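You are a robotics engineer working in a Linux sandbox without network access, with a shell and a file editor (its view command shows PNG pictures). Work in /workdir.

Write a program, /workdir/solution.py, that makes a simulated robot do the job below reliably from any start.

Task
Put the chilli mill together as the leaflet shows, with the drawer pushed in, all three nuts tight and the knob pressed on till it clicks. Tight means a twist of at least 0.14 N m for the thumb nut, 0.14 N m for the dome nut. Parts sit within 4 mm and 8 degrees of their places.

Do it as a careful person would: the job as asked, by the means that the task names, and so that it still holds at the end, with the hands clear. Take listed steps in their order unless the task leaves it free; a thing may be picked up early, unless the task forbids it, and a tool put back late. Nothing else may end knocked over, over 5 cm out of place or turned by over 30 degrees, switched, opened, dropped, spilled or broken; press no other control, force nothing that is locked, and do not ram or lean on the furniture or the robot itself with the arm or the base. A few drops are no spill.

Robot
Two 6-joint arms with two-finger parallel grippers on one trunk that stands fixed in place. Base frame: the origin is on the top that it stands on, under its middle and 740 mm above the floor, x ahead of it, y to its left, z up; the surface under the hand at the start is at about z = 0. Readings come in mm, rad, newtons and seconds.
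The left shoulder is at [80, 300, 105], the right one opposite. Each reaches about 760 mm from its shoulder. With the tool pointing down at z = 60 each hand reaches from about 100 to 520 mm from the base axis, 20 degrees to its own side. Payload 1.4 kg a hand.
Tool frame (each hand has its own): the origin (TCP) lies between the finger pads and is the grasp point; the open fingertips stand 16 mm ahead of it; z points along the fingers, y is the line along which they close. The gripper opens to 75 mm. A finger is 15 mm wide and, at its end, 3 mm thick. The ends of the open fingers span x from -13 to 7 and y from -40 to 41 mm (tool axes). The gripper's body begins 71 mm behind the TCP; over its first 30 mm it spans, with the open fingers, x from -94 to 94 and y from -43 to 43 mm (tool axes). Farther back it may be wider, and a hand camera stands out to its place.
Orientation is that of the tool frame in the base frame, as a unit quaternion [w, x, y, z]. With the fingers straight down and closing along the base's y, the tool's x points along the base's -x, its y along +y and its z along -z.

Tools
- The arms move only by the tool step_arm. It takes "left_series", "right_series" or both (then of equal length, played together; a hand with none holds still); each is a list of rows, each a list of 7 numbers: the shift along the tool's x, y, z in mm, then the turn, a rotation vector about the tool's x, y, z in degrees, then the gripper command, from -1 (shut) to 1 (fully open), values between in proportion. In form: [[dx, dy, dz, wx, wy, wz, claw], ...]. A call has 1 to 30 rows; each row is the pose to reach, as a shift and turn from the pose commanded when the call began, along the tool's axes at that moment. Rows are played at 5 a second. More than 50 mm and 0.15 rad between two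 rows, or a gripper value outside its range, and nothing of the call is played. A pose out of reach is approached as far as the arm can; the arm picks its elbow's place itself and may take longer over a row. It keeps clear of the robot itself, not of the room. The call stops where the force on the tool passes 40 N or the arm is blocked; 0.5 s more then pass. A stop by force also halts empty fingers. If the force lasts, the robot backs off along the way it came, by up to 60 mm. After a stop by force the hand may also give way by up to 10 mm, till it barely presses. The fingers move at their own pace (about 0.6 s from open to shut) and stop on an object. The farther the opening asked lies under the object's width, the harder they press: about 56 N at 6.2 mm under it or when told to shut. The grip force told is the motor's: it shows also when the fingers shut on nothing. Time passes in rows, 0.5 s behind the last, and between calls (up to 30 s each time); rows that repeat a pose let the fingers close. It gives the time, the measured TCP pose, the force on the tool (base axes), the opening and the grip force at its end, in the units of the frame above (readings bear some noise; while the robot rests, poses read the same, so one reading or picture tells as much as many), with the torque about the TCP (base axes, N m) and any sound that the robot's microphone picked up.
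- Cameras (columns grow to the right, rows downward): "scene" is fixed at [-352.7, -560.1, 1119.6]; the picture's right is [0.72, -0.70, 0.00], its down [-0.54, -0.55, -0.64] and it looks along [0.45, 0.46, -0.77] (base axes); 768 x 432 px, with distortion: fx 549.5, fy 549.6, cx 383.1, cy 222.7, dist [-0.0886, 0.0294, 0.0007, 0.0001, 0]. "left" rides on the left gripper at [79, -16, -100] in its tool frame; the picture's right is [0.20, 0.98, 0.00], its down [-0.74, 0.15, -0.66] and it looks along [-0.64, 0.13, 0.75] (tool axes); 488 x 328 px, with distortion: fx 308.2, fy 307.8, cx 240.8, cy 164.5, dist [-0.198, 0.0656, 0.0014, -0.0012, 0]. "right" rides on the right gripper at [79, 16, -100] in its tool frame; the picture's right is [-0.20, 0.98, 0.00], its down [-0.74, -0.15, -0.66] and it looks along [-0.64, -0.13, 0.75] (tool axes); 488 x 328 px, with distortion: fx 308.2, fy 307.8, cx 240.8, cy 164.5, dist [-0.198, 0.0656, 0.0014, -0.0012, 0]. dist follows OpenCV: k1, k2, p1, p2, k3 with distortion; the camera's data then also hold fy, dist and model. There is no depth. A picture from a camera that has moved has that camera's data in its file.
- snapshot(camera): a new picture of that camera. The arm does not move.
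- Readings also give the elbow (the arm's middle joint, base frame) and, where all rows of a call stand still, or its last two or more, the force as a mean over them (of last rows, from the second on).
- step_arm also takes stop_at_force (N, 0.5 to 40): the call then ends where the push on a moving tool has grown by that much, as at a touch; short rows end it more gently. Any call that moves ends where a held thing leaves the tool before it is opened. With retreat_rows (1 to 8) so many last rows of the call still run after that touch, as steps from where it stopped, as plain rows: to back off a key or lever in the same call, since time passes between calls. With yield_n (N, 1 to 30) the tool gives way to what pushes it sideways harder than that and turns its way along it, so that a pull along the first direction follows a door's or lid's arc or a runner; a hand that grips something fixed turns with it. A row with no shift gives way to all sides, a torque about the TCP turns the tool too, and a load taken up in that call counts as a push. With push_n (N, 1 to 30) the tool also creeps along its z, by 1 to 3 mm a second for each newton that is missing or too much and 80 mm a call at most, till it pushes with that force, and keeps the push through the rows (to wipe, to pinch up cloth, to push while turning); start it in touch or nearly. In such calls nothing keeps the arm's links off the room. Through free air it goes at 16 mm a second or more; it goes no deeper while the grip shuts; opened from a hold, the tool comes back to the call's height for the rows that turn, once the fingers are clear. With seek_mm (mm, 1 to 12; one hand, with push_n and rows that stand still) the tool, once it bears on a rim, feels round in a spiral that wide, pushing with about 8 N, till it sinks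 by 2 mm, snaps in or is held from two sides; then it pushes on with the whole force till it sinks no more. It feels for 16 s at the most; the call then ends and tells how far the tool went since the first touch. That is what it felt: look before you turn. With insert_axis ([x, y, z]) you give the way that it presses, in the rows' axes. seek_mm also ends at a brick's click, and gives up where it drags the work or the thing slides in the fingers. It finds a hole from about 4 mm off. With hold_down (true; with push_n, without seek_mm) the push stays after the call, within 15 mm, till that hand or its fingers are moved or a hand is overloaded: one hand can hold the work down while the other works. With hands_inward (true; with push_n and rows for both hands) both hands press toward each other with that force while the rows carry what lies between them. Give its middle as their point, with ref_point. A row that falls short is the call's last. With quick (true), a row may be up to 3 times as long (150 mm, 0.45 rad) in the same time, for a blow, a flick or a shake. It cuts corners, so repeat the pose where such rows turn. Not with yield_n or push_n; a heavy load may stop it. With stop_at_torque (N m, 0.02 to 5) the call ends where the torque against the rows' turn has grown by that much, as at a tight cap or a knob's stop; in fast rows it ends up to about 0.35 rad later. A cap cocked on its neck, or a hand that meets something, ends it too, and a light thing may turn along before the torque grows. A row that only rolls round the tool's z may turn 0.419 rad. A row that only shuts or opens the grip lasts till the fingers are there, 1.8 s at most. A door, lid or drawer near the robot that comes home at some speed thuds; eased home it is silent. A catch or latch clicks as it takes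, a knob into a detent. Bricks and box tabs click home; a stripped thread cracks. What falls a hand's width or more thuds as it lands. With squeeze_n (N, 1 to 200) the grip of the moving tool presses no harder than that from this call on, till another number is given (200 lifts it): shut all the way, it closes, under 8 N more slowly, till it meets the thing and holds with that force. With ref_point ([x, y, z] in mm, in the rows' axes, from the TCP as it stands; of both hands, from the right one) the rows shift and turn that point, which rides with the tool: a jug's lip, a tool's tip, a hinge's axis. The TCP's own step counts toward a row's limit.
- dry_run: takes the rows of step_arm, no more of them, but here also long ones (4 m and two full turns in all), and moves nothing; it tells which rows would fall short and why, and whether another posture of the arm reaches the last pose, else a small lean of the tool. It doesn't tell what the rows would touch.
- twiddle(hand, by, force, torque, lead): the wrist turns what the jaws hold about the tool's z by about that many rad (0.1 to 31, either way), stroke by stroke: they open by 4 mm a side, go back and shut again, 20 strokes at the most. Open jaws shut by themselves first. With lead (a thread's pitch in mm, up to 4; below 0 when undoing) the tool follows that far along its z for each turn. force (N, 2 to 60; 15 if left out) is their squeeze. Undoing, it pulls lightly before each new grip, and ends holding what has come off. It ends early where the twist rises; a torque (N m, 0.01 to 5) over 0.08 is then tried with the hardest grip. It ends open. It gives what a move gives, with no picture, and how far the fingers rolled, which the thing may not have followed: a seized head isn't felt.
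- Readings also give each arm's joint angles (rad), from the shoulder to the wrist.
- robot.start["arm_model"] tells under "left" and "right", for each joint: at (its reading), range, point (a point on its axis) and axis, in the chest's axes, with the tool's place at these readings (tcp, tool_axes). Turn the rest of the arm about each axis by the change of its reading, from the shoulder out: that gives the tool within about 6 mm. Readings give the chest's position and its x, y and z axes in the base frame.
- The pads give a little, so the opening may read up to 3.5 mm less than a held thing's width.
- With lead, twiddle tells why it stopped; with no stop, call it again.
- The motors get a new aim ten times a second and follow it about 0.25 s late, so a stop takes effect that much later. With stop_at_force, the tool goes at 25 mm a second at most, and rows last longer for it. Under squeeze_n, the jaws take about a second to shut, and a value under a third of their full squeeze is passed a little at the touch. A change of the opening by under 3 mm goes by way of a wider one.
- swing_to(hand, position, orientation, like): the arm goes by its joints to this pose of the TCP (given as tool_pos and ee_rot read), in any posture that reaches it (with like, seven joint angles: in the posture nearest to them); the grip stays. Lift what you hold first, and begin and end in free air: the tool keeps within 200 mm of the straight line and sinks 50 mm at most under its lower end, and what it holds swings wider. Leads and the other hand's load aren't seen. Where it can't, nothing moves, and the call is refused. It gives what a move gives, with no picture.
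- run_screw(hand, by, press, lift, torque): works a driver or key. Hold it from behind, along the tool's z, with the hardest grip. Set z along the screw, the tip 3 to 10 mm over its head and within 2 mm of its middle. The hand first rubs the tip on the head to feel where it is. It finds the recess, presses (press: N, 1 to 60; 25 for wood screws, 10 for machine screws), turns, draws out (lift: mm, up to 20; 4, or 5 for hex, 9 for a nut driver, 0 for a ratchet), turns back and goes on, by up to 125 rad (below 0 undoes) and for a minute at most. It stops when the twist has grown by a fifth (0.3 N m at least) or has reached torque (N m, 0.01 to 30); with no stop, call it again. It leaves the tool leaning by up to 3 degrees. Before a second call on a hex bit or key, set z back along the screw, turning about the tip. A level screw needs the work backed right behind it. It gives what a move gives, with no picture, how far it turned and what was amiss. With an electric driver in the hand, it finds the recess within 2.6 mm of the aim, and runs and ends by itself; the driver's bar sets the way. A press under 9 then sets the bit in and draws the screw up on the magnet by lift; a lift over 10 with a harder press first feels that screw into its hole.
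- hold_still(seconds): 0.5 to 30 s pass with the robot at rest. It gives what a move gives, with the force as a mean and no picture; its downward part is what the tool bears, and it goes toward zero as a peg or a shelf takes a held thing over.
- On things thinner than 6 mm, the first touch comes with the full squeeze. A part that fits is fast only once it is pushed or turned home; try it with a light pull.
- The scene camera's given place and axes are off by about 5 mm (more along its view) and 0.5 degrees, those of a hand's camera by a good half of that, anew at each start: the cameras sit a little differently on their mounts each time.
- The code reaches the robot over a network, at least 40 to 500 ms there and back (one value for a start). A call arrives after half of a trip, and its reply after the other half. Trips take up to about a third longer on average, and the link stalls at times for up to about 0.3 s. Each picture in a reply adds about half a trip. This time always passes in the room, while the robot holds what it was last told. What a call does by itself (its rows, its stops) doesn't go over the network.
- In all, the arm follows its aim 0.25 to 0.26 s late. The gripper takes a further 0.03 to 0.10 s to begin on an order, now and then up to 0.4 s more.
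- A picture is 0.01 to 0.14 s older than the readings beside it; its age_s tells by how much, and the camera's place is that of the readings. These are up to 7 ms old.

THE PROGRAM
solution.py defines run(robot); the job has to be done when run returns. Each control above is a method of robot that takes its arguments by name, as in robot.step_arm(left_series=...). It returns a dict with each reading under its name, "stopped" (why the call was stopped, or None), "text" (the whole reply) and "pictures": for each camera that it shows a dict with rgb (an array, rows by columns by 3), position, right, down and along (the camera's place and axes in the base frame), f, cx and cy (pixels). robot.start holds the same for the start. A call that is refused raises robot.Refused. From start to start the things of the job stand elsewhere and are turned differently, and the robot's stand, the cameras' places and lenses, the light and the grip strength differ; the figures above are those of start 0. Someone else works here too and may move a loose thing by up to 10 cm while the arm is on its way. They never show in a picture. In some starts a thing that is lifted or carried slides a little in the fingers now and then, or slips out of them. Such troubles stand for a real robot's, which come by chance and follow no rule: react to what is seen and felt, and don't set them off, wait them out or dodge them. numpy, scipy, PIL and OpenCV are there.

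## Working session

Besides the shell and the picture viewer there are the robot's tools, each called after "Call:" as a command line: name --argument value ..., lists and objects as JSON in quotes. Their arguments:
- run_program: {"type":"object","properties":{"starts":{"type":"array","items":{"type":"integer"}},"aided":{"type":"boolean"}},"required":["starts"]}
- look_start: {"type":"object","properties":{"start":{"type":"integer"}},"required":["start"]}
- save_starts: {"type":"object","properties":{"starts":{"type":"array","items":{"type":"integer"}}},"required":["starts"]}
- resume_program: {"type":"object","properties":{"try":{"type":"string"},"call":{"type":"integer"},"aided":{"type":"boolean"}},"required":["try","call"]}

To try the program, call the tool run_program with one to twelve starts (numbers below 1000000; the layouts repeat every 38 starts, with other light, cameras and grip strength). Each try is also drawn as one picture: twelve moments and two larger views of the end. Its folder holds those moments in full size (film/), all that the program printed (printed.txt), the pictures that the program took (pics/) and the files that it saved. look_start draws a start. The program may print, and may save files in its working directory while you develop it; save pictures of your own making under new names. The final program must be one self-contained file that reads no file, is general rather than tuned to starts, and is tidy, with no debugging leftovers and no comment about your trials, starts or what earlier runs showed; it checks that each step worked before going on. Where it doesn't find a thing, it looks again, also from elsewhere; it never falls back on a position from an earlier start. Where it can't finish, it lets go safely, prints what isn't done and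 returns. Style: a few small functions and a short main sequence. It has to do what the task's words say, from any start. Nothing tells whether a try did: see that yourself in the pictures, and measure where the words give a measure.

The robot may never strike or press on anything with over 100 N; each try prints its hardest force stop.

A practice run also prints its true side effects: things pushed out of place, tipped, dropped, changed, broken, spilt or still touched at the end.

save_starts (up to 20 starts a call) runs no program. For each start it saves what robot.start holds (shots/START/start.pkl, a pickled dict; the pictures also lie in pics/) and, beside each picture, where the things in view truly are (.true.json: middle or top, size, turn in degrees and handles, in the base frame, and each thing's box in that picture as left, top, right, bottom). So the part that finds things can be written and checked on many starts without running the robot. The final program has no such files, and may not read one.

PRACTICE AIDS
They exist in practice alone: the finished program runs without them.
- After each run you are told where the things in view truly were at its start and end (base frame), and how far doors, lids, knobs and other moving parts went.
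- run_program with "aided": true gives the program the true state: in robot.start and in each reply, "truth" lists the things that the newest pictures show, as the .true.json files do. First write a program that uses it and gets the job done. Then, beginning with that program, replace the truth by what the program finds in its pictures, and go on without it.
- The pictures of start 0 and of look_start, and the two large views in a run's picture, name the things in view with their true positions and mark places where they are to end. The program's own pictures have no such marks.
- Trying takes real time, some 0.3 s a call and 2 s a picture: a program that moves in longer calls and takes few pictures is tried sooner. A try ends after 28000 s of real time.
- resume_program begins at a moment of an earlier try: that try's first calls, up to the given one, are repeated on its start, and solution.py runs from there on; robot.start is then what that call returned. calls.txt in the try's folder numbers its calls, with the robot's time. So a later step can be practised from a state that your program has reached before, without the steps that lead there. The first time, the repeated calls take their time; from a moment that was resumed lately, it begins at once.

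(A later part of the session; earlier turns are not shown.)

```bash
cd /workdir/dev; sed -n 76,112p src/40_arm.py; cat src/50_plan.py src/60_find.py
```

```text
        ranges = np.array(model['range'])[joints]
        middle = (self.read + ranges.mean(1) - np.array(model['at'])[joints]) * (0, 1, 1, 1, 0, 0)
        self.limits = middle - np.ptp(ranges, axis=1) / 2, middle + np.ptp(ranges, axis=1) / 2
        self.limits[0][2] = 0.25                                # the elbow stays bent

        self.stated_mount = inv(tool) @ View(robot.start['pictures'][side]).pose
        self.mount, self.mount_spread = self.stated_mount, spread(2, 2, 3.5, 0.2, 0.2, 0.2)
        self.error, self.error_spread = np.zeros(18), ERRORS
        self.sighted_at, self.white = self.read, np.full(3, 160)
        self.aim, self.adrift = self.read, True                 # adrift: the commanded pose is not known exactly
        self.trim = np.zeros((2, 6))                            # corrects SAG and DRAG
        self.claw, self.opening = 1.0, robot.start[side + '_width']
        self.refusals = []                                      # (joints, mm that the robot stops short of them)
        self.load, self.grip = None, None                       # the thing held, and its pose in the tool's frame
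        self.parked = self.nearest(move(*self.base, yaw=55 * np.sign(self.base[1])) @ move(170, 0, 250, pitch=160))

    def chain(self, joints):
        """The frames of the six joints and of the tool."""
        frames, pose = [], np.eye(4)
        for k, link in enumerate(self.links):
            pose = pose @ link @ spin(AXES[k], joints[..., k])
            frames.append(pose)
        return frames + [pose @ move(*self.offset)]

    def forward(self, joints):
        return self.chain(joints)[-1]

    def inverse(self, tool):
        """Joint angles for tool poses; the elbow is straight for a pose out of reach."""
        x, y, z = np.moveaxis(apply(tool, -self.offset[None])[..., 0, :] - self.base, -1, 0)
        swivel = np.arctan2(y, x)
        local = spin(2, -swivel) @ tool
        pitch = np.arctan2(-local[..., 2, 2], local[..., 0, 2])
        yaw = np.arcsin(np.clip(-local[..., 1, 2], -1, 1))
        roll = np.arctan2(local[..., 1, 0], local[..., 1, 1])
        upper, fore, hand = self.lengths
        out, down = np.hypot(x, y) - self.shoulder[0] - hand * np.cos(pitch), self.shoulder[1] - z - hand * np.sin(pitch)
# ---------------------------------------------------------------- planning

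BLOCKED = 1000              # the cost of a pose that collides or is out of reach
TOO_DEAR = 100
AZIMUTHS = np.arange(0, 360, 10)
TILTS = np.arange(-172.5, 181, 7.5)
SKEWS = [move(z=PAD - abs(angle) / 7, roll=angle) @ move(z=-PAD) for angle in (0, 12, -12, 24, -24, 36, -36)]


@cache
def grips(kind):
    """Tool poses in a part's frame by (azimuth, tilt, height), and what each costs by itself."""
    azimuth, tilt, height = np.meshgrid(AZIMUTHS, TILTS, kind.heights, indexing='ij')
    tools = move(z=height, yaw=azimuth) @ move(pitch=180 - tilt) @ move(z=-PAD)
    hand = hand_balls('left', kind.width + 6.5)
    gap = kind.shape.distance(apply(tools, hand[:, :3])) - hand[:, 3]
    clear = (gap > np.where(hand[:, 2] > -70, 2.5, 8)).all(-1) & (azimuth % kind.grip_step == 0)
    return tools, np.where(clear, ((tilt - 8) / 45) ** 2 + 0.05 * abs(height - kind.heights[0]), BLOCKED)


def without(things, *unwanted):
    return [thing for thing in things if thing not in unwanted]


def lifted(pose, rise=30):
    """The way straight up from a pose."""
    return move(z=np.linspace(0, rise, 3)) @ pose


def shortfall(share):
    """The cost of having only this share of the room wanted."""
    return (np.maximum(1 - share, 0) ** 2).sum(-1) + BLOCKED * (share < 0).any(-1)


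class Bench:
    """What is known of the things around the robot."""

    def __init__(self, robot):
        self.robot = robot
        self.arms = [Arm(robot, side) for side in ('left', 'right')]
        self.arms[0].twin, self.arms[1].twin = self.arms[::-1]
        self.case = self.board = self.dish = None
        self.loose, self.fitted, self.clutter, self.lost, self.mistakes = [], [], [], [], []
        self.vain_searches = 0
        self.unsteady = CRANK, KNOB     # fitted parts with too much play to place a camera by

    def near_arms(self):
        return [arm for arm in self.arms if abs(arm.base[1] - self.case.pose[1, 3]) < 760]

    def things(self):
        return [self.case, *self.fitted, *self.loose]

    def missing(self):
        kinds = [part.kind for part in self.loose + self.fitted]
        return [kind for kind in dict.fromkeys(PARTS) if kinds.count(kind) < PARTS.count(kind)]

    def off_board(self, points):
        """How far points lie outside the board's outline; below zero inside it."""
        x, y, _ = np.moveaxis(abs((points - self.board.pose[:3, 3]) @ self.board.pose[:3, :3]), -1, 0)
        return corner_distance(x - 160, y - 380)

    def level(self, points):
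        """The height of the table, the board, the case or its empty pocket under points."""
        on_case = self.case.distance(points * (1, 1, 0) + (0, 0, 60)) < 0
        pocket = (abs(points - self.case.pose[:3, 3])[..., :2].max(-1) < 18) & (len(self.fitted) < 2)
        return BOARD_TOP * (self.off_board(points) < 0) + CASE_TOP * on_case - 7.5 * pocket

    def way_out(self, part):
        """Poses straight up from a part till it is free; over the case that is above all of the mill."""
        foot = part.pose[:3, 3]
        rise = self.case.pose[2, 3] + (200 if self.fitted[1:] else 110) - foot[2] if self.level(foot) > CASE_TOP else 0
        return lifted(part.pose, max(rise, 30))

    def resting(self, shape, pose):
        """A pose moved up or down till the shape stands on what lies under it."""
        points = apply(pose, shape.points[::3])
        return move(z=(self.level(points) - points[:, 2]).max()) @ pose

    def forget(self, part):
        """A part is not where it was thought to be."""
        self.loose.remove(part)
        self.lost.append(part)
        self.mistakes.append(part)

    def fixtures(self):
        trunk = move(*np.mean([arm.error[9:11] for arm in self.arms], 0))
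        return [Thing(MAST_FOOT, trunk), Thing(MAST, trunk @ move(z=80, pitch=-20)),
                *(Thing(ARM_FOOT, trunk @ move(*arm.base)) for arm in self.arms)]

    def obstacles(self):
        around = [self.dish, Thing(DISH_FOOD, self.dish.pose), Thing(LEAFLET_ROOM, self.board.pose @ LEAFLET_BY_BOARD)]
        return [*self.things(), *self.clutter, *self.fixtures(), *around]

    def crowding(self, points, radii, room, obstacles):
        """The cost of balls coming near the table, the board and the obstacles."""
        share = (np.minimum(points[..., 2], self.board.distance(points)) - radii) / np.maximum(room - 2.5, 1.5)
        radii, room = np.broadcast_to(radii, share.shape), np.broadcast_to(room, share.shape)
        for thing in obstacles:
            near = ((points - thing.middle) ** 2).sum(-1) < (thing.shape.radius + radii + room) ** 2
            if near.any():
                share[near] = np.minimum(share[near], (thing.distance(points[near]) - radii[near]) / room[near])
        return shortfall(share)

    def posture_cost(self, arm, joints, opening, obstacles):
        """What postures cost for being near joint limits, a straight elbow, the robot itself or obstacles."""
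        cost = 4 * shortfall((arm.slack(joints) - 0.03) / 0.15) + 25 * np.maximum(0.9 - joints[:, 2], 0) ** 2
        cost += arm.refusal_cost(joints)
        free = cost < BLOCKED
        if free.any():
            gaps = arm.self_gap(joints[free], arm.twin.read if arm.twin.load else arm.twin.parked)
            cost[free] += 9 * shortfall((gaps[:, None] + 4) / 26) + self.crowding(*arm.balls(joints[free], opening), obstacles) / 2
        return cost

    def stance_costs(self, kind, way, obstacles, so_far=0, skew=move(), dip=0.2):
        """By (arm, azimuth, tilt, height), so_far plus the cost of gripping a part at way[0] and holding it along the way."""
        tools, own = grips(kind)
        tools = tools @ skew
        costs = np.where((own < BLOCKED) & (tools[..., :3, 2] @ way[0][2, :3] < -dip), np.zeros((2, 1, 1, 1)) + so_far, BLOCKED)
        wide = min(kind.width + 12, OPEN)
        stances = [(way[0], 0, wide), (move(z=12) @ way[0], 38, wide)] + [(pose, 0, kind.width) for pose in way[1:]]
        for arm, cost in zip(self.arms, costs):
            for pose, back, opening in stances:
                free = cost < TOO_DEAR
                if free.any():
                    joints = arm.joints_for(pose @ tools[free] @ move(z=-back))
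                    cost[free] += self.posture_cost(arm, joints, opening, obstacles + (arm.twin.body() if arm.twin.load else [])) / 2
            free = cost < TOO_DEAR
            middle, eyes = apply(way[0], kind.shape.middle), (way[0] @ tools[free] @ arm.mount)[:, None, :3, 3]
            sight = middle + np.linspace(0.2, 0.8, 7)[:, None] * (eyes - middle)
            cost[free] += np.minimum(self.crowding(sight, 4, 10, obstacles), 4)
        return np.where(costs < TOO_DEAR, costs, BLOCKED)

    def path_cost(self, arm, path):
        """What joint rows cost for coming near anything with the arm or its load."""
        points, radii, room = arm.balls(path, arm.opening)
        if arm.load:
            carried = arm.load.shape.points[::len(arm.load.shape.points) // 60]
            points = np.concatenate([points, apply(arm.tool_at(path) @ arm.grip, carried)], 1)
            radii, room = np.r_[radii, [0] * len(carried)], np.r_[room, [4] * len(carried)]
        costs = self.crowding(points, radii, room + 16, without(self.obstacles() + arm.twin.body(), arm.load))
        costs[:min(np.argmin(costs >= BLOCKED), 4)] /= 20      # the way out of a tight place
        return 3 * costs.sum() + (np.clip(18 - arm.self_gap(path, arm.twin.read), 0, 50) ** 2).sum() / 15

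    def route(self, arm, goal):
        """Joint rows from here to the goal, raised and swung in or out as far as what lies between asks."""
        ends = arm.tool_at(np.array([arm.read, goal]))
        x, y, _ = unit((arm.base - ends[:, :3, 3]) * (1, 1, 0)).T[:, None] * np.array([[0], [70], [-60], [-120]])
        heights = np.array([70, 120, 170, 220, 270, 330, 400])[:, None, None]
        options = [[arm.read, goal]]
        for (rise, fall), *swung in arm.nearest(move(x, y, np.maximum(heights - ends[:, 2, 3], 0)) @ ends):
            options += [[arm.read, rise, *vias, fall, goal] for vias in ([], *swung[:2])]
            options += [[arm.read, *vias, goal] for vias in swung[1:]]
        best, least = None, np.inf
        for path in sorted((arm.through(np.array(vias)) for vias in options), key=len):
            if 0.3 * len(path) < least and (cost := 0.3 * len(path) + self.path_cost(arm, path)) < least:
                best, least = path, cost
        if least >= 3 * BLOCKED:
            raise Trouble('there is no free way for the %s arm' % arm.side)
        return best[(len(best) - 1) % 2::2]


@dataclass
class Carry:
    """One way to take a part from where it lies to a goal."""
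    cost: float
    arm: Arm
    tool: np.ndarray        # the grip, in the part's frame
    goal: np.ndarray
    final: bool = True      # or the goal is a stopover
    skew: np.ndarray = field(default_factory=move)      # the hand closes leaning sideways, and that tips the part

    def pick(self, part):
        return part.pose @ self.tool @ self.skew


def cheapest(costs):
    return np.unravel_index(costs.argmin(), costs.shape)


def free_places(bench, part, obstacles, count=6):
    """Places on the board with room for a part, near it and the mill but apart from each other."""
    x, y = np.meshgrid(np.arange(-110, 111, 20), np.arange(-340, 341, 20))
    places = apply(bench.board.pose, np.c_[x.ravel(), y.ravel(), np.full(x.size, 25)])
    room = np.min([15 - bench.off_board(places), *(thing.distance(places) for thing in obstacles)], 0) - part.kind.width / 2
    worth = np.minimum(room, 65) - 0.08 * sum(norm(places - thing.middle, axis=1) for thing in (part, bench.case))
    found = []
    while len(found) < count and (room > 20).any():
        found.append(places[np.argmax(np.where(room > 20, worth, -np.inf))])
        room[norm(places - found[-1], axis=1) < 100] = 0
    return found


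def stopovers(bench, part, leans, tools):
    """Poses in which a part may be let go on the board, each with the pose that it then rests in.

    The part leans about the line along which one of the tools closes.
    """
    obstacles = [Thing(DRAWER_LANE, bench.case.pose), *without(bench.obstacles(), part)]
    tilts = {tuple(np.round(sign * angle * unit(tool[:3, 1] * (1, 1, 0)))) for tool in tools for angle in leans for sign in (1, -1)}
    for place, tilt, yaw in product(free_places(bench, part, obstacles), sorted(tilts), range(0, 360, 30)):
        held, rest = (bench.resting(part.shape, move(*place, yaw=yaw) @ turn @ move(*-part.shape.middle))
                      for turn in (move(0, 0, 0, *tilt), move(0, 0, 0, *tilt) if norm(tilt) > part.kind.tipping else move()))
        points = apply(held, part.shape.points[::8])
        if bench.off_board(points).max() < -4 and all(thing.distance(points).min() > 16 for thing in obstacles):
            yield held, rest


def pick_costs(bench, part, obstacles):
    """What each grip costs where a part lies, and the index of the skew that it needs."""
    (tools, own), costs = grips(part.kind), []
    for index, skew in enumerate(SKEWS):
        costs.append(bench.stance_costs(part.kind, bench.way_out(part), obstacles, own + 4 * ((index + 1) // 2), skew))
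        for carry, penalty, angle in part.failed:
            near = norm(untwist(inv(tools @ skew) @ carry.tool @ carry.skew)[..., 3:], axis=-1) < angle
            costs[-1][bench.arms.index(carry.arm)] += penalty * near
        if costs[0].min() < 6:
            break
    return np.min(costs, 0), np.argmin(costs, 0)


def plan(bench, part, way, aside=False):
    """The cheapest carry that brings a part to way[0] or, failing that, to where it can be gripped better."""
    kind, obstacles = part.kind, without(bench.obstacles(), part)
    tools, own = grips(kind)
    turns = np.arange(0, len(AZIMUTHS), len(AZIMUTHS) // kind.symmetry)
    there = bench.stance_costs(kind, way, obstacles)
    there = np.array([np.roll(there, -turn, 1) for turn in turns])
    here, skews = pick_costs(bench, part, obstacles)
    direct = here + there + BLOCKED * (aside | (skews > 0))
    turn, side, *grip = cheapest(direct)
    best = Carry(direct.min(), bench.arms[side], tools[tuple(grip)], way[0] @ move(yaw=AZIMUTHS[turns[turn]]))
    for leans, fee in (([0], 5), ([0.8 * kind.tipping, 90], 12), ([135, 180], 60)):
        if best.cost < fee + 1 or here.min() >= BLOCKED or leans[0] and lean(part.pose) < 40 and best.cost < BLOCKED:
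            break
        for held, rest in stopovers(bench, part, leans, [tools[cheapest(costs)] for costs in here if costs.min() < BLOCKED]):
            first = bench.stance_costs(kind, lifted(held), obstacles, np.where(here + fee < best.cost, here, BLOCKED))
            if first.min() + fee < min(best.cost, TOO_DEAR):
                second = bench.stance_costs(kind, lifted(rest), obstacles, own + there.min(0)).min()
                cost = fee + first.min() + min(second, 60 + lean(rest) / 5)
                if cost < best.cost:
                    side, *grip = cheapest(first)
                    best = Carry(cost, bench.arms[side], tools[tuple(grip)], held, False, SKEWS[skews[(side, *grip)]])
    return best


# ---------------------------------------------------------------- finding

def balance(bench, arm, view):
    """Take the view's white from the board, or else from the camera's last picture of it."""
    x, y = np.meshgrid(np.arange(-150, 151, 20), np.arange(-370, 371, 20))
    points = apply(bench.board.pose, np.c_[x.ravel(), y.ravel(), np.full(x.size, BOARD_TOP)])
    points = points[view.unhidden(points, [bench.case, *view.cover, *view.near])]
    if len(points) > 30:
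        arm.white = np.median(view.sample(view.smooth, view.pixels(points)[None])[0], 0)
    view.white = arm.white


def look(bench, arm):
    """A picture from the hand, its camera placed by the mill and, away from that, by the board."""
    view = arm.snapshot()
    if not arm.load and arm.opening > 25:
        arm.sight_fingers(view)
    view.near = bench.fixtures() + arm.twin.body() + arm.body()[:1]
    fixed = [bench.case, *(part for part in bench.fitted if part.kind not in bench.unsteady)]
    if norm((arm.tool - bench.case.pose)[:2, 3]) > 130:
        fixed.append(bench.board)
    arm.sight(view, fixed, without(bench.things(), *fixed))
    balance(bench, arm, view)
    return view


def go(bench, arm, joints):
    make_room(bench, arm)
    if arm.follow(bench.route(arm, joints))['stopped'] or norm((arm.tool - arm.tool_at(joints))[:3, 3]) > 35:
        raise Trouble('the %s arm was stopped on its way' % arm.side)


def travel(bench, arm, tool):
    go(bench, arm, arm.nearest(tool))


def guesses_for(bench, part):
    """Poses that a resting part may have, with the play of their tilt: as believed, or leaning on the board's edge."""
    pose, foot = part.pose, part.pose[:3, 3]
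    level = min((0, BOARD_TOP), key=lambda z: abs(z - foot[2]))
    upright = move(*foot[:2], (level + foot[2]) / 2, yaw=heading(pose))
    guesses = [(upright, 0.7) if lean(pose) < 3 and abs(level - foot[2]) < 5 else (pose, 3)]
    if lean(pose) < 40 and foot[2] < 16 and -6 < bench.off_board(foot) < 0.6 * part.kind.width:
        hinge = np.cross((0, 0, 1), unit(bench.off_board(foot + np.eye(3)) - bench.off_board(foot)))
        for angle in (0, 17, 30):
            leaning = twist([*part.middle, *angle * hinge]) @ move(yaw=heading(pose)) @ move(*-part.shape.middle)
            guesses.append((bench.resting(part.shape, leaning), 3.5))
    return guesses


def track(bench, view, part, sigma):
    """Correct a resting part's pose from a picture; tell how well it shows, 0 if it does not."""
    guesses, others, best = guesses_for(bench, part), without(bench.things(), part), 0.3
    for play, handicap in ((sigma, 0), (3 * sigma, 0.08)):
        for index, (guess, tilt) in enumerate(guesses):
            prior = spread(play, play, max(2, play / 2), tilt, tilt, min(1.5 * play, 12))
            pose, fit = fit_thing(view, Thing(part.shape, guess, part.kind), prior, others, guesses=int(2 + play / 4))
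            if fit.support - handicap - 0.02 * bool(index) > best:
                best, part.pose = fit.support - handicap, pose
        if best > 0.45:
            break
    return best * (best > 0.3)


def close_look(bench, point, used=()):
    """A picture of a point from near by, if possible from another side than the views used so far."""
    azimuth, tilt = np.meshgrid(np.arange(0, 360, 20), (-15, 0, 15, 30))
    tools = move(*point, yaw=azimuth.ravel()) @ move(pitch=180 - tilt.ravel()) @ move(z=np.array([[-75], [-120]]))
    tools, obstacles, costs = tools.reshape(-1, 4, 4), bench.obstacles(), []
    for arm in bench.arms:
        joints, rays = arm.joints_for(tools), (tools @ arm.mount)[:, :3, 3] - point
        cost = bench.posture_cost(arm, joints, OPEN, obstacles) + 0.5 * abs(joints - arm.read).max(1) + norm(rays, axis=1) / 40
        solid = [thing for thing in obstacles if thing.distance(point) > 3]
        cost += np.minimum(bench.crowding(point + np.linspace(0.15, 0.8, 8)[:, None] * rays[:, None], 4, 10, solid), 10)
        cost += sum(6 * np.maximum(unit(rays) @ unit(view.pose[:3, 3] - point) - 0.5, 0) for view in used)
        costs.append(cost + 4 * abs(unit(rays)[:, 2] - 0.7) + BLOCKED * bool(arm.load))
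    side, best = cheapest(np.array(costs))
    if costs[side][best] >= BLOCKED:
        raise Trouble('a place cannot be looked at')
    arm = bench.arms[side]
    arm.set_opening(OPEN)
    travel(bench, arm, tools[best])
    return look(bench, arm)


def make_room(bench, arm):
    """Take the other arm out of this one's way."""
    other = arm.twin
    if other in bench.near_arms() and not other.load and abs(other.read - other.parked)[:4].max() > 0.2:
        other.follow(bench.route(other, other.parked), rest=0)
```

```bash
cd /workdir/dev; cat src/65_search.py
```

```text
# ---------------------------------------------------------------- searching

def find_mill(bench):
    """Place the case and its board by the scene camera, with the arms swung aside if they hide it."""
    def fit_at(pivot):
        for play in (45, 6):
            edges = view.edges([Thing(CASE, pivot), Thing(BOARD, pivot @ BOARD_UNDER_CASE)])
            fit = fit_edges(view, edges, pivot, spread(play, play, 0.1, 0.02, 0.02, 1.5), guesses=1 + play // 40)
            pivot = pivot @ twist(fit.twist)
        return pivot, fit

    for swivel in (0, 0.7, -0.5, 1.3):
        for arm in bench.arms:
            arm.follow(arm.line(move(z=max(200 - arm.tool[2, 3], 0)) @ arm.tool, 150))
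            arm.follow(np.r_[swivel * np.sign(arm.base[1]), arm.read[1:]])
        view = View(bench.robot.snapshot(camera='scene')['pictures']['scene'])
        view.near = bench.fixtures() + [thing for arm in bench.arms for thing in arm.body()]
        pose, fit = max((fit_at(move(x, y, BOARD_TOP)) for x in (240, 380) for y in range(-600, 601, 100)),
                        key=lambda option: option[1].evidence)
        if fit.support > 0.5 and fit.length > 700:
            bench.case, bench.board = Thing(CASE, pose), Thing(BOARD, pose @ BOARD_UNDER_CASE)
            bench.dish = Thing(DISH, bench.board.pose @ DISH_BY_BOARD)
            return
    raise Trouble('the mill is not found')


def outlooks(bench, arm, reaches):
    """Postures above all that may stand on the board, with the hand as steep as the wrist allows."""
    wrists = [(0, 0)] + [(s * yaw, s * roll) for s in (1, -1) for yaw in (0, -0.45) for roll in (0.7, 1.3, 1.85)]
    joints = np.array([straight + (swivel, 0, 0, 0, *wrist) for swivel in np.arange(-1.75, 1.8, 0.35) for wrist in wrists
                       for straight in arm.nearest(move(*arm.base) @ move(np.array(reaches), 0, 180, pitch=180))])
    return joints[bench.posture_cost(arm, joints, OPEN, bench.obstacles() + [Thing(UNSEEN, bench.board.pose)]) < 5]


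def clearness(bench, arm, joints, spots):
    """How well, from 0 to 1, the hand's camera shows spots from each of these postures."""
    cameras = arm.tool_at(joints) @ arm.mount
    local = apply(inv(cameras), spots)
    x, y, z = np.moveaxis(local, -1, 0)
    eyes, distance = cameras[:, None, :3, 3], norm(local, axis=-1)
    clear = (abs(x) < 0.8 * z) & (abs(y) < 0.5 * z) & (distance < 560)
    cover = np.concatenate([apply(inv(arm.mount) @ t.pose, t.shape.faces) for t in hand_cover(np.eye(4), OPEN)])
    clear[clear] = ~hidden(local[clear], cover)
    for share in (0.06, 0.12, 0.2, 0.3):
        clear[clear] = bench.case.distance((spots + share * (eyes - spots))[clear]) > 0
    steepness = (eyes - spots)[..., 2] / distance
    return clear * np.interp(distance, (380, 560), (1, 0)) * np.interp(steepness, (0.35, 0.6), (0, 1))


def sweep(bench, reaches):
    """Pictures from one outlook after another, each chosen to show the most of what is still unseen."""
    spots = table_grid(bench, 25).reshape(-1, 3)
    on_case = spots[:, 2] > CASE_TOP
    want = 1 / (1 + np.maximum(bench.off_board(spots), 0) / 100)
    want += sum(8 * np.exp(-norm((spots - part.middle)[:, :2], axis=1) / 70) for part in bench.lost)
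    want *= np.min([thing.distance(spots) for thing in bench.fixtures()], 0) > 0
    want /= want.sum()
    options = [(arm, outlooks(bench, arm, reaches)) for arm in bench.near_arms()]
    options = [(arm, *option) for arm, joints in options for option in zip(joints, clearness(bench, arm, joints, spots))]

    def gain(arm, joints, shows):
        worth = shows @ want * (1 if arm.error.any() else 0.3) + 0.5 * shows[on_case].mean() * (not arm.error.any())
        return worth / (1 + 0.25 * abs(joints - arm.read).max())

    while options:
        gains = [gain(*option) for option in options]
        if max(gains) < 0.008:
            return
        arm, joints, shows = options.pop(np.argmax(gains))
        with suppress(Trouble):
            arm.set_opening(OPEN)
            go(bench, arm, joints)
            want *= 1 - 0.9 * shows
            yield look(bench, arm)


def table_grid(bench, pitch):
    """Points just over the surfaces on which parts may lie."""
    x, y = np.meshgrid(np.arange(-290, 182, pitch), np.arange(-480, 481, pitch))
    points = apply(bench.board.pose, np.stack([x, y, 0 * x], -1))
    points[..., 2] = bench.level(points) + 9
    return points


def explained(bench, view, things, width):
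    """A mask of the lines on which the edges of the board, the dish, the hand and the given things show."""
    mask = np.zeros(view.smooth.shape[:2], np.uint8)
    for middle, extent in view.edges([bench.board, bench.dish, *view.cover, *things]):
        cv2.polylines(mask, [np.int32(view.pixels(middle + np.outer((-0.6, 0.6), extent)).round())], False, 1, width)
    return mask


def ignore_known(bench, view):
    """Keep the edges of fixed things from passing for those of a loose part."""
    view.grain = view.grain * np.float32(1 - 0.6 * explained(bench, view, [bench.case, *bench.fitted], 3))[..., None]


def oddness(bench, view, grid):
    """From 0 to 1, how full of unexplained edges a picture is at points of the grid; NaN where they are hidden."""
    contrast = np.sqrt(sum(view.gradients[:2]))
    edgy = np.clip(contrast - 0.7 - 2 * np.median(contrast), 0, 1) * (1 - explained(bench, view, bench.things(), 7))
    points = grid.reshape(-1, 3)
    seen = view.unhidden(points, bench.obstacles() + view.cover + view.near) & (norm(points - view.pose[:3, 3], axis=1) < 620)
    seen = cv2.erode(np.float32(seen.reshape(grid.shape[:2])), np.ones((3, 3)))
    odd = view.sample(cv2.GaussianBlur(edgy, (0, 0), 1.5), view.pixels(grid))
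    share = cv2.GaussianBlur(seen, (0, 0), 2.2)
    return np.where(share > 0.6, cv2.GaussianBlur(odd * seen, (0, 0), 2.2), np.nan)


@cache
def rests(kind):
    """The tilts in which a part can lie, upright first; a small one may also lean on something."""
    tilt, turn = np.meshgrid(np.arange(0, 181, 3), np.arange(0, 360 / kind.symmetry, 15))
    poses, points = move(pitch=tilt) @ move(yaw=turn), kind.shape.points[::3]
    height = (poses[..., 2, :3] @ (points.mean(0) - points).T).max(-1)
    stable = (height <= minimum_filter(height, (5, 9), mode=('wrap', 'nearest'))) & (tilt > 0) & ((tilt < 180) | (turn == 0))
    tilts = [move(), *poses[stable], *(move(pitch=angle) for angle in (30, 55, 125) if kind.shape.radius < 26)]
    return [tilt for tilt in tilts if lean(tilt) < 95 or not kind.reversible]


def likeness(view, kind, points):
    """From 0 to 1, how well the pixels that show each of the points match a kind's colour."""
    play = (0.12, 0.18, 0.6) + abs(np.array(kind.tint)) * (0.3, 0.25, 0.1)
    return np.exp(-np.square((view.tints(points) - kind.tint) / play).sum(1))


def rough_fits(bench, view, spot, kind, tipped):
    """A quick fit near a spot for each way in which a part may lie."""
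    shape, ray, play = kind.shape, view.pose[:3, 3] - spot, 0.45 * kind.shape.radius
    for tilt in rests(kind)[:None if tipped else 1]:
        for yaw in np.arange(0, 360 / (kind.symmetry if abs(tilt[2, 2]) > 0.999 else 1), 18 if shape.radius > 40 else 30):
            part = Thing(shape, bench.resting(shape, move(*spot, yaw=yaw) @ tilt @ move(*-shape.middle)), kind)
            part.pose = move(*ray[:2] * (part.middle - spot)[2] / ray[2]) @ part.pose
            pivot, edges = move(*part.middle), view.edges([part])
            stride = len(edges) // 70 + 1
            fit = fit_edges(view, edges[::stride] * [[1], [stride]], pivot, spread(play, play, 2, 4, 4, 7), guesses=1)
            part.pose = bench.resting(shape, pivot @ twist(fit.twist) @ inv(pivot) @ part.pose)
            yield part, fit


def temper(bench, view, part, fit):
    """Lower a fit's support if edges of one direction are missing, the colour is wrong or the part would have tipped."""
    points = apply(part.pose, part.shape.points[::3])
    seen = view.unhidden(points, bench.things() + view.cover + view.near)
    fit.support = min(fit.support, fit.weakest + 0.2)
    fit.support *= min(1, 0.5 + 1.7 * likeness(view, part.kind, points[seen]).mean()) if seen.any() else 0
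    fit.support -= 0.03 * (lean(part.pose) > 20)
    fit.share = seen.mean()
    return fit


def matches(bench, view, spot, kind, tipped):
    """Parts of a kind that may explain a spot by their edges and their colour, each with its fit."""
    options = sorted(rough_fits(bench, view, spot, kind, tipped), key=lambda option: -option[1].evidence)
    upright, others = ([option for option in options if (lean(option[0].pose) < 20) == wanted] for wanted in (True, False))
    for part, fit in upright[:3] + others[:4]:
        if fit.support > 0.24:
            part.pose, fit = max((fit_thing(view, Thing(kind.shape, guess, kind), spread(4, 4, 3, 5, 5, 5), bench.things(), guesses=1)
                                  for guess, _ in guesses_for(bench, part)), key=lambda option: option[1].support)
        yield part, temper(bench, view, part, fit)


def identify(bench, view, spot, tipped):
    """The missing part that best explains a spot, and how sure that is."""
    x, y = np.meshgrid(*[np.arange(-18, 19, 3)] * 2)
    patch = spot + np.c_[x.ravel(), y.ravel(), 0 * x.ravel()]
    kinds = [kind for kind in bench.missing() if (likeness(view, kind, patch) > 0.4).mean() > 0.06]
    options = [option for kind in kinds for option in matches(bench, view, spot, kind, tipped)]
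    part, fit = max(options, key=lambda option: option[1].evidence, default=(None, None))
    if not part or any(other.distance(part.middle) < 4 and other.shape.radius >= part.shape.radius for other in bench.loose):
        return None, 0
    mistakes = sum(other.kind is part.kind and norm((other.middle - part.middle)[:2]) < 12 for other in bench.mistakes)
    return part, fit.support * min(1, 0.15 + 1.2 * fit.share) - 0.04 * mistakes


def recognise(bench, view, bare, close_to=None):
    """Add the missing parts that a picture shows, and mark in bare where it shows none. Give the odd spots that are left."""
    grid, tried = table_grid(bench, 4), []
    for part in bench.loose:
        if view.unhidden(apply(part.pose, part.shape.points[::5]), view.cover + [bench.case]).mean() > 0.7:
            track(bench, view, part, 4)
    ignore_known(bench, view)
    while True:
        odd = oddness(bench, view, grid)
        bare |= odd < 0.02
        odd = np.nan_to_num(odd) * ~bare
        peaks = (odd > 0.1) & (odd >= maximum_filter(odd, 13))
        for spot in [*grid[peaks][np.argsort(-odd[peaks])], *[close_to] * (close_to is not None)]:
            if all(norm(spot - other) > 20 for other in tried):
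                tried.append(spot)
                close = close_to is not None and norm(spot - close_to) < 60
                part, sureness = identify(bench, view, spot, close)
                if sureness > (max(0.46 - 0.03 * bench.vain_searches, 0.38) if close else 0.55):
                    bench.loose = [other for other in bench.loose if part.distance(other.middle) > 2] + [part]
                    break
        else:
            return list(grid[peaks])


def search(bench, done):
    """Look for the missing parts till done: where they were lost, all over the table, then closely at what is doubtful."""
    def examine(point, looks):
        used = []
        with suppress(Trouble):
            while len(used) < looks and not done():
                used.append(close_look(bench, point, used))
                recognise(bench, used[-1], bare, point)

    for reaches in ((210, 290, 380), (250, 330, 420)):
        bare, doubts = np.zeros(table_grid(bench, 4).shape[:2], bool), []
        for part in bench.lost:
            examine(part.middle * (1, 1, 0) + (0, 0, bench.level(part.middle) + 9), 1)
        for view in sweep(bench, reaches) if not done() else ():
            doubts += [(view, spot) for spot in recognise(bench, view, bare)]
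            if done():
                break
        doubts = [(view, spot) for view, spot in doubts if not bare.ravel()[norm(table_grid(bench, 4) - spot, axis=2).argmin()]
                  and all(part.distance(spot) > 12 for part in bench.things())]
        seen = []
        for _, spot in sorted(doubts, key=lambda doubt: -identify(bench, *doubt, True)[1]) if not done() else ():
            if len(seen) < 8 and all(norm(spot - other) > 45 for other in seen) and all(part.distance(spot) > 12 for part in bench.loose):
                seen.append(spot)
                examine(spot, 2 if len(seen) < 4 else 1)
        bench.lost = [part for part in bench.lost if part.kind in bench.missing()]
        bench.vain_searches = 0 if done() else bench.vain_searches + 1
        if done():
            return [spot for _, spot in doubts]
    return []


def survey(bench):
    """Find the mill, its parts, and what else stands beside the board."""
    find_mill(bench)
    for spot in search(bench, lambda: not bench.missing()):
        if bench.off_board(spot) > 25 and all(part.distance(spot) > 50 for part in bench.loose):
            bench.clutter.append(Thing(CLUTTER, move(*spot[:2])))


def likeliest(bench, views, part):
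    """The way to lie, near a part's pose, that two pictures agree on best; and its support in them."""
    def fits(option):
        found = []
        for view, play in zip([*views, *views], (3, 3, 1.5, 1.5)):
            option.pose, fit = fit_thing(view, option, spread(*[play] * 6), bench.things(), guesses=1)
            found.append(temper(bench, view, option, fit))
        return option, found[2:]

    options = [option for view in views for option, fit in matches(bench, view, part.middle, part.kind, True) if fit.support > 0.25]
    option, found = max(map(fits, [Thing(part.shape, part.pose, part.kind), *options]),
                        key=lambda both: sum(fit.evidence for fit in both[1]))
    return option.pose, sum(fit.support * fit.length for fit in found) / (sum(fit.length for fit in found) + 20)


def scrutinise(bench, part):
    """Settle from two sides how a part lies, or forget it if it is not there."""
    views = [close_look(bench, part.middle)]
    views.append(close_look(bench, part.middle, views))
    for view in views:
        ignore_known(bench, view)
    bench.loose.remove(part)
    pose, support = likeliest(bench, views, part)
    bench.loose.append(part)
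    if support > max(0.4 - 0.02 * bench.vain_searches, 0.32):
        part.pose, part.vetted = pose, True
    else:
        bench.forget(part)


def locate(bench, kind):
    """The loose parts of a kind, looked for anew if none is known. Those that have tipped or were lost are checked."""
    def known():
        return [part for part in bench.loose if part.kind is kind]

    for _ in range(4):
        if not known():
            search(bench, known)
        if not known():
            break
        for part in known():
            if not part.vetted and (lean(part.pose) > 20 or any(lost.kind is kind for lost in bench.mistakes)):
                scrutinise(bench, part)
        if known():
            return known()
    raise Trouble('the %s is not found' % kind.name)
```

```bash
cd /workdir/dev; cat src/70_handle.py src/90_main.py; cat exp.py
```

```text
# ---------------------------------------------------------------- handling

def regard_load(bench, arm):
    """Check that the load is still held, and correct the grip from a new picture."""
    load = arm.load
    if not arm.holds(load.kind):
        raise Trouble('the %s is not in the fingers' % load.kind.name)
    view, others = look(bench, arm), without(bench.things(), load)
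    pad = arm.tool @ move(z=PAD)
    down = unit(-pad[2, :3] * (1, 0, 1))
    slips = [(1.5, 0, move())] + [(5, 0.1 + slide / 600 + abs(swing) / 900, move(*slide * down, pitch=swing))
                                  for swing in (0, 20, -20, 45, -45) for slide in (0, 10, 20, 30)]
    best = 0.25
    for play, handicap, slip in slips:
        prior = spread(play, 0.4, play, 0.5, 1.5 * play, 0.5)
        prior[3:, 3:] += 9 * np.outer(load.pose[2, :3] @ pad[:3, :3], load.pose[2, :3] @ pad[:3, :3])
        pose, fit = fit_thing(view, Thing(load.shape, pad @ slip @ inv(pad) @ load.pose, load.kind), prior, others, pad)
        if fit.support - handicap > best and fit.length > 60:
            best, arm.grip = fit.support - handicap, inv(arm.tool) @ pose
        if best > 0.42:
            break
    load.pose = arm.tool @ arm.grip


def check_grip(bench, carry):
    """Make sure that the load sits in the fingers about as planned."""
    arm = carry.arm
    regard_load(bench, arm)
    slip = untwist(move(z=-PAD) @ arm.grip @ carry.tool @ move(z=PAD))
    if norm(slip[:3]) > 7 or norm(slip[3:]) > 16:
        raise Trouble('the %s has slid in the fingers' % arm.load.kind.name)


def best_opening(bench, part, carry):
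    """What the pick of a carry costs with the opening that suits it best, and that opening."""
    joints, obstacles = carry.arm.joints_for(carry.pick(part))[None], without(bench.obstacles(), part)
    return min((bench.posture_cost(carry.arm, joints, opening, obstacles)[0] - opening / 20, opening)
               for opening in np.minimum(part.kind.width + np.array([26, 20, 16, 12]), OPEN))


def approach(bench, part, carry):
    """Bring the open hand before a part; tell whether that lies as it was planned for."""
    arm, expected = carry.arm, part.pose
    planned, opening = best_opening(bench, part, carry)
    arm.set_opening(opening)
    part.failed.append((carry, 6, 25))
    travel(bench, arm, move(z=12) @ carry.pick(part) @ move(z=-38))
    support = track(bench, look(bench, arm), part, 5)
    if not support:
        bench.forget(part)
        return False
    if support < 0.52 and not part.vetted:
        part.failed.pop()
        scrutinise(bench, part)
        return False
    change, (cost, opening) = untwist(inv(expected) @ part.pose), best_opening(bench, part, carry)
    if norm(change[:3]) > 12 or norm(change[3:]) > 15:
        part.failed, part.vetted = [], False
    elif cost > planned + 5:
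        part.failed.pop()
    else:
        arm.set_opening(opening)
        return True
    return False


def lift(bench, arm):
    arm.follow(arm.line(bench.way_out(arm.load)[-1] @ inv(arm.load.pose) @ arm.tool, 70))


def grasp(bench, part, carry):
    arm = carry.arm
    for _ in range(3):
        arm.settle(arm.line(carry.pick(part), 70), 1.5)
        track(bench, look(bench, arm), part, 2)
        off = untwist(inv(carry.pick(part)) @ arm.tool)
        if norm(off[:3]) < 2.2:
            break
    arm.set_opening(0, squeeze_n=200)
    if not arm.holds(part.kind):
        let_go(bench, arm)
        part.vetted = False
        raise Trouble('the fingers do not close on the %s' % part.kind.name)
    arm.load, arm.grip = part, inv(carry.tool @ twist(off * (1, 0, 1, 0, 1, 0)))


def take(bench, part, carry):
    grasp(bench, part, carry)
    lift(bench, carry.arm)
    check_grip(bench, carry)


def align(bench, arm, pose, within):
    """Bring the load to a pose in the air, by sight."""
    for _ in range(4):
        arm.settle(arm.line(pose @ inv(arm.grip), 60), 0.8 * within)
        regard_load(bench, arm)
        miss = norm((arm.load.pose - pose)[:3, 3] * (1, 1, 0.4))
        if miss < within + 0.4:
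            return
    if miss > within + 2.5:
        raise Trouble('the %s cannot be lined up' % arm.load.kind.name)


def steer(arm, poses, **options):
    """Take the load through poses, whatever it touches."""
    return arm.follow(arm.nearest(poses @ inv(arm.grip), arm.grip[:3, 3]), **options)


def let_go(bench, arm):
    """Open the hand and draw it back along the line that leaves the most room."""
    arm.load = None
    arm.set_opening(arm.opening + 15)
    tool, obstacles = arm.tool, bench.obstacles() + arm.twin.body()
    back, up = -tool[:3, 2], np.array([0, 0, 1])
    level = unit((back - 0.3 * tool[:3, 0]) * (1, 1, 0))

    def cost(path):
        points, radii, room = arm.balls(path, arm.opening)
        on_the_way = np.minimum(bench.crowding(points, radii, room, obstacles), 30).mean()
        return on_the_way + 0.1 * min(bench.crowding(points[-1], radii, room + 16, obstacles), 300) + len(path) / 10

    paths = [arm.line(move(*length * unit(way)) @ tool, 70) for length in (40, 70)
             for way in (back + 0.15 * up, back + up, up, back + level, level + 0.3 * up)]
    arm.follow(min(paths, key=cost), rest=1)


def set_down(bench, arm, pose):
    """Put the load on the board, and see how it comes to rest."""
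    part = arm.load
    travel(bench, arm, move(z=25) @ pose @ inv(arm.grip))
    regard_load(bench, arm)
    arm.settle(arm.line(move(z=6) @ pose @ inv(arm.grip), 60), 1.5)
    regard_load(bench, arm)
    steer(arm, move(z=np.array([4, 2, 0, -1, -1.5])) @ pose)
    let_go(bench, arm)
    part.failed, part.vetted = [], False
    if not track(bench, look(bench, arm), part, 4):
        bench.forget(part)


def put_by(bench, arm, choice):
    """Set the load down where the grip that the hand has allows; each further choice is a worse place."""
    part = arm.load
    held = np.reshape([held for held, _ in stopovers(bench, part, (0, 0.8 * part.kind.tipping, 90, 135), [inv(arm.grip)])], (-1, 4, 4))
    drops = np.repeat((0, 7, 15), len(held))
    poses = move(z=drops) @ np.tile(held, (3, 1, 1))
    costs = bench.posture_cost(arm, arm.joints_for(poses @ inv(arm.grip)), arm.opening + 15, without(bench.obstacles(), part))
    costs += drops + lean(poses) / 3 + norm((poses - part.pose)[:, :3, 3], axis=1) / 100
    for _ in range(choice):
        costs[norm((poses - poses[np.argmin(costs)])[:, :3, 3], axis=1) < 50] += BLOCKED
    set_down(bench, arm, poses[np.argmin(costs)])


def choose(bench, parts, way, aside=False):
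    """The part and the carry that cost the least, among those that the robot allows."""
    for _ in range(30):
        part, carry = min(((part, plan(bench, part, way, aside)) for part in parts), key=lambda option: option[1].cost)
        if carry.cost >= BLOCKED:
            break
        make_room(bench, carry.arm)
        ends = way @ inv(way[0]) @ carry.goal if carry.final else carry.goal[None]
        if all(map(carry.arm.allows, (carry.pick(part), *ends @ carry.tool))):
            return part, carry
    bench.forget(part)
    raise Trouble('no grip on the %s leads to its place' % part.kind.name)


def fetch(bench, kind, way):
    """Pick up a part with a grip that suits its goal, gripping it anew on the way if need be."""
    for _ in range(7):
        part, carry = choose(bench, locate(bench, kind), way)
        if approach(bench, part, carry):
            take(bench, part, carry)
            if carry.final:
                return carry
            set_down(bench, carry.arm, carry.goal)
    raise Trouble('the %s cannot be picked up' % kind.name)


def recover(bench):
    """After a mishap, get both hands empty and clear."""
    for arm in bench.arms:
        for choice in range(3):
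            if arm.load in bench.loose and arm.holds(arm.load.kind):
                with suppress(Trouble):
                    lift(bench, arm)
                    put_by(bench, arm, choice)
        if arm.load in bench.loose:
            bench.forget(arm.load)
        if arm.load or bench.crowding(*arm.balls(arm.read, arm.opening), bench.things()) >= BLOCKED:
            let_go(bench, arm)


# ---------------------------------------------------------------- the job

STEPS = (
    (fit_drawer, Seat(DRAWER, (-30, 0, 21.5))),
    (fit_part, Seat(SPINDLE, (0, 0, 66), (Gate(6.3, wobble, 2.5, 6),), hover=12)),
    (fit_part, Seat(RING, (0, 0, 72.3), (Gate(116), Gate(7.2, corner_first, 2.5, 5, 4, depth=7)))),
    (fit_part, Seat(HOPPER, (0, 0, 79.8), (Gate(109), Gate(18.5, wobble, 4.5, depth=19)))),
    (fit_thumb_nut, Seat(NUT, (0, 66, 84.3), (Gate(13.7, wobble, 3.5),), proud=7)),
    (fit_thumb_nut, Seat(NUT, (0, -66, 84.3), (Gate(13.7, wobble, 3.5),), proud=7)),
    (fit_part, Seat(LID, (0, 0, 132.4), (Gate(55.5, wobble, 2, depth=18), Gate(33, wobble, 3, depth=20), Gate(5.5, wobble, 3, 2, depth=5)))),
    (fit_part, Seat(SPACER, (0, 0, 153.3), (Gate(34.6, wobble, 2, depth=18), Gate(12.3, wobble, 3, depth=13)))),
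    (fit_part, Seat(CRANK, (0, 0, 164.3), (Gate(23.6, wobble, 3, depth=10), Gate(11.1, wobble, 2.5, 2, 12, 11),
                                           Gate(6.5, wobble, 1.5, 2, 4)))),
    (fit_dome_nut, Seat(DOME, (0, 0, 177), (Gate(10.9, wobble, 3.5),), proud=6)),
    (fit_knob, Seat(KNOB, (0, -78.1, 170.7), (Gate(20.5, wobble, 3.5, depth=12),))),
)


def attempt(bench, step, *arguments):
    """Try a step and tell whether it worked; if not, get ready for a new try."""
    try:
        step(bench, *arguments)
        return True
    except Trouble as trouble:
        print(trouble)
        with suppress(Trouble):
            recover(bench)
        return False


def inspect(bench, done):
    """After a mishap, check the part fitted last if it is one that can fall off."""
    if bench.fitted and (bench.fitted[-1].kind is SPINDLE or len(bench.fitted) > done):
        bench.loose.append(bench.fitted.pop())
        confirm(bench, bench.loose[-1], bench.loose[-1].pose)


def assemble(bench):
    """Work through the steps, going back if a fitted part has fallen off; tell how many are done."""
    done, mishaps = 0, [0] * len(STEPS)
    while done < len(STEPS) and max(mishaps) < 8:
        if attempt(bench, *STEPS[done]):
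            done += 1
        else:
            mishaps[done] += 1
            attempt(bench, inspect, done)
            done = min(done, len(bench.fitted))
    return done


def run(robot):
    bench, done = Bench(robot), 0
    if attempt(bench, survey) or attempt(bench, survey):
        done = assemble(bench)
        for arm in bench.arms:
            attempt(bench, make_room, arm)
    left = [seat.kind.name for _, seat in STEPS[done:]]
    print('not done: ' + ', '.join(left) if left else 'the mill is put together')
import harness as H; from harness import log,state
import traceback,time
H.trace('plan','approach')
from truth import *
TRUE={}
def tru(*names):
    return ' '.join('%s%s y%d t%d'%(t['name'].split()[-1],np.array(t['centre']),t['yaw'],t['tilt']) for t in H.R.last.get('truth',[]) if (not names or any(n in t['name'] for n in names)) and t['name'] in NAMES and (t['centre'][2]>65 or names and names[0] in t['name']))
def spy(name,after=None,before=None,quiet=False):
    f=getattr(mill,name)
    def g(*a,**k):
        if before: before(*a)
        q=H.QUIET[0]; H.QUIET[0]=q or quiet
        try: r=f(*a,**k)
        finally: H.QUIET[0]=q
        if after: after(r,*a)
        return r
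    g.__name__=name; setattr(mill,name,g); mill.STEPS=tuple((g if s is f else s,seat) for s,seat in mill.STEPS)
def desc(p): return '%s %s lean %.0f'%(p.kind.name,p.middle.round(),lean(p.pose))
def recog(r,b,v,bare,*a):
    for p in b.loose: H.mark(v,v.edges([p],b.things())[:,0])
    for s in r: H.mark(v,s+np.random.randn(200,3)*2,0)
    log('recognise',len(r),'left; missing',[k.name for k in b.missing()])
spy('find_mill',lambda r,b: log('MILL',untwist(b.case.pose)),quiet=True)
spy('recognise',recog,quiet=True)
spy('identify',lambda r,b,v,s,t: log('   identify',s.round(),t,'->',desc(r[0]),'%.2f'%r[1]) if r[1]>.4 else 0,quiet=True)
spy('close_look',before=lambda b,p,*a: log('close_look',p.round()))
spy('search',lambda r,b,d: log('SEARCHED',[desc(p) for p in b.loose],'missing',[k.name for k in b.missing()]))
spy('nut_height',lambda r,b,a,n,g: log('HEIGHT %.1f'%r,tru('nut','crank')))
spy('stroke',lambda r,a,t,w: log('   stroke T',np.array(r[a.side+'_wrist_torque']),'w',a.opening))
spy('best_stroke',lambda r,*a: log('best_stroke',r[0].side,len(r[1]),'tilt %.0f'%(180-lean(r[1][0]))))
spy('regard_load',lambda r,b,a: log('  load',a.load.kind.name,untwist(inv(b.case.pose)@a.load.pose),tru(a.load.kind.name.split()[-1],'spindle')))
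spy('press',lambda r,a,F: log('press',F,r[a.side+'_contact_force']))

spy('let_go',lambda r,b,a: log('let go',a.tool[:3,3]))
spy('confirm',lambda r,b,*a: log('CONFIRMED',r.kind.name,tru()))

spy('track',lambda r,b,v,p,s: log('  NOT TRACKED',p.kind.name) if not r else 0)
LIMIT=[1e9]
def attempt(b,f,*a):
    name=f.__name__
    if a and isinstance(a[0],Seat): i=[s for _,s in mill.STEPS].index(a[0]); name='%d %s'%(i,a[0].kind.name); H.save(str(i) if not os.path.exists('ck_%d.pkl'%i) else '%d_%d'%(i,H.R.n),b)
    if H.R.sim>LIMIT[0] and f.__name__!='make_room': raise Over
    log('STEP',name)
    try: f(b,*a); log('DONE',name); return True
    except Trouble as e:
        log('TROUBLE',e); print(name,':',e)
        try: mill.recover(b)
        except Trouble as e: log('TROUBLE in recover',e); print('recover:',e)
mill.attempt=attempt
import os
def main(robot,limit=1e9,ck=None,first=0,last=99):
    R=H.begin(robot); LIMIT[0]=limit
    try:
        if not ck: mill.STEPS=mill.STEPS[:last+1]; mill.run(R)
        else:
            b=H.restore(ck)
            for f,seat in mill.STEPS[first:last+1]:
                if not any(attempt(b,f,seat) or (attempt(b,mill.inspect,[s for _,s in mill.STEPS].index(seat)) and False) for _ in range(3)): break
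            for a in b.arms: mill.make_room(b,a)
    except Over: print('OVER TIME')
    except Exception: log(traceback.format_exc()); print(traceback.format_exc()[-600:])
    finally: H.end()

def light(v):
    import copy
    w=copy.copy(v); w.rgb=np.uint8(v.rgb); w.smooth=None
    for k in ('gradients','grain'): w.__dict__.pop(k,0)
    return w
def keep(b,views,part): H.save('v%d'%H.R.n,(b,[light(v) for v in views],part,H.R.last.get('truth',[])))
def said(r,b,views,part):
    t=Thing(part.shape,r[0],part.kind); log('LIKELIEST',desc(part),'->',desc(t),'%.2f'%r[1],'| TRUE',true_of(part.kind,t.middle))
    for v in views: H.mark(v,v.edges([t])[:,0])
def true_of(kind,near):
    ts=[t for t in H.R.last.get('truth',[]) if t['name'] in NAMES and NAMES[t['name']][0] is kind]
    t=min(ts,key=lambda t: norm(t['centre']-near),default=None)
    return t and (t['centre'],t['tilt'])
spy('likeliest',said,before=keep,quiet=True)
def chaos(robot,limit):
    R=H.begin(robot); rng=np.random.default_rng(H.START); b=Bench(R); res=[]
    try:
        attempt(b,mill.survey)
        seats=[s for _,s in mill.STEPS[:5]+mill.STEPS[6:]]; w=np.array([1,1.5,2,1,2.5,1.5,1.5,2,3,3.]); order=rng.choice(10,10,False,w/w.sum())
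        for i in order:
            if R.sim>limit: break
            seat=seats[i]; kind=seat.kind; goal=b.case.pose@move(*seat.place); rise=seat.gates[0].height+seat.hover+6 if seat.gates else 0
            way=lifted(goal,rise) if seat.gates else goal@move([-64,-103,-103],[0,18,-18],[0,5,5],yaw=[0,-11,11]); st={}
            def over(c): return (c.goal@move(z=rise+14) if seat.gates else goal@move(-104,0,20))@inv(c.arm.grip)
            def drop(b):
                c=mill.fetch(b,kind,way); a=c.arm; mill.make_room(b,a); path=b.route(a,a.nearest(over(c))); aims=a.ahead(path); k=int(rng.uniform(0,.75)*len(path))
                a.command(aims[:k+3],np.where(np.arange(len(aims[:k+3]))<k,-1,min(2*(kind.width+14)/OPEN-1,1))); log('DROPPED',kind.name,a.tool[:3,3]); st['dropped']=R.sim
                a.set_opening(0); mill.regard_load(b,a)
            def again(b):
                if kind is NUT and len([p for p in b.loose if p.kind is NUT])==1 and not st.get('both'): st['both']=1; mill.search(b,lambda: NUT not in b.missing())
                keepoff=[p for p in b.loose if p in before and p.kind is kind]
                for p in keepoff: p.kind=CRANK_PIN
                try: c=mill.fetch(b,kind,way)
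                finally:
                    for p in keepoff: p.kind=kind
                mill.travel(b,c.arm,over(c)); mill.check_grip(b,c); st['tilt']=true_of(kind,c.arm.load.middle); st['t']=R.sim; mill.put_by(b,c.arm,0)
            H.save('c%d'%R.n,b)
            for _ in range(2):
                if 'dropped' not in st: attempt(b,drop)
            before=list(b.loose)
            for n in range(4):
                if 'tilt' not in st and R.sim-st.get('dropped',0)<420: attempt(b,again)
            r='%s %s n%d %ds'%(kind.name,'FAIL' if 'tilt' not in st else 'ok' if st['tilt'] and st['tilt'][1]<12 else 'WRONG %s'%(st['tilt'],),n,st.get('t',R.sim)-st.get('dropped',0)); log('RESULT',r); print('RESULT',r)
    except Exception: log(traceback.format_exc()); print(traceback.format_exc()[-600:])
    finally: H.end()
```

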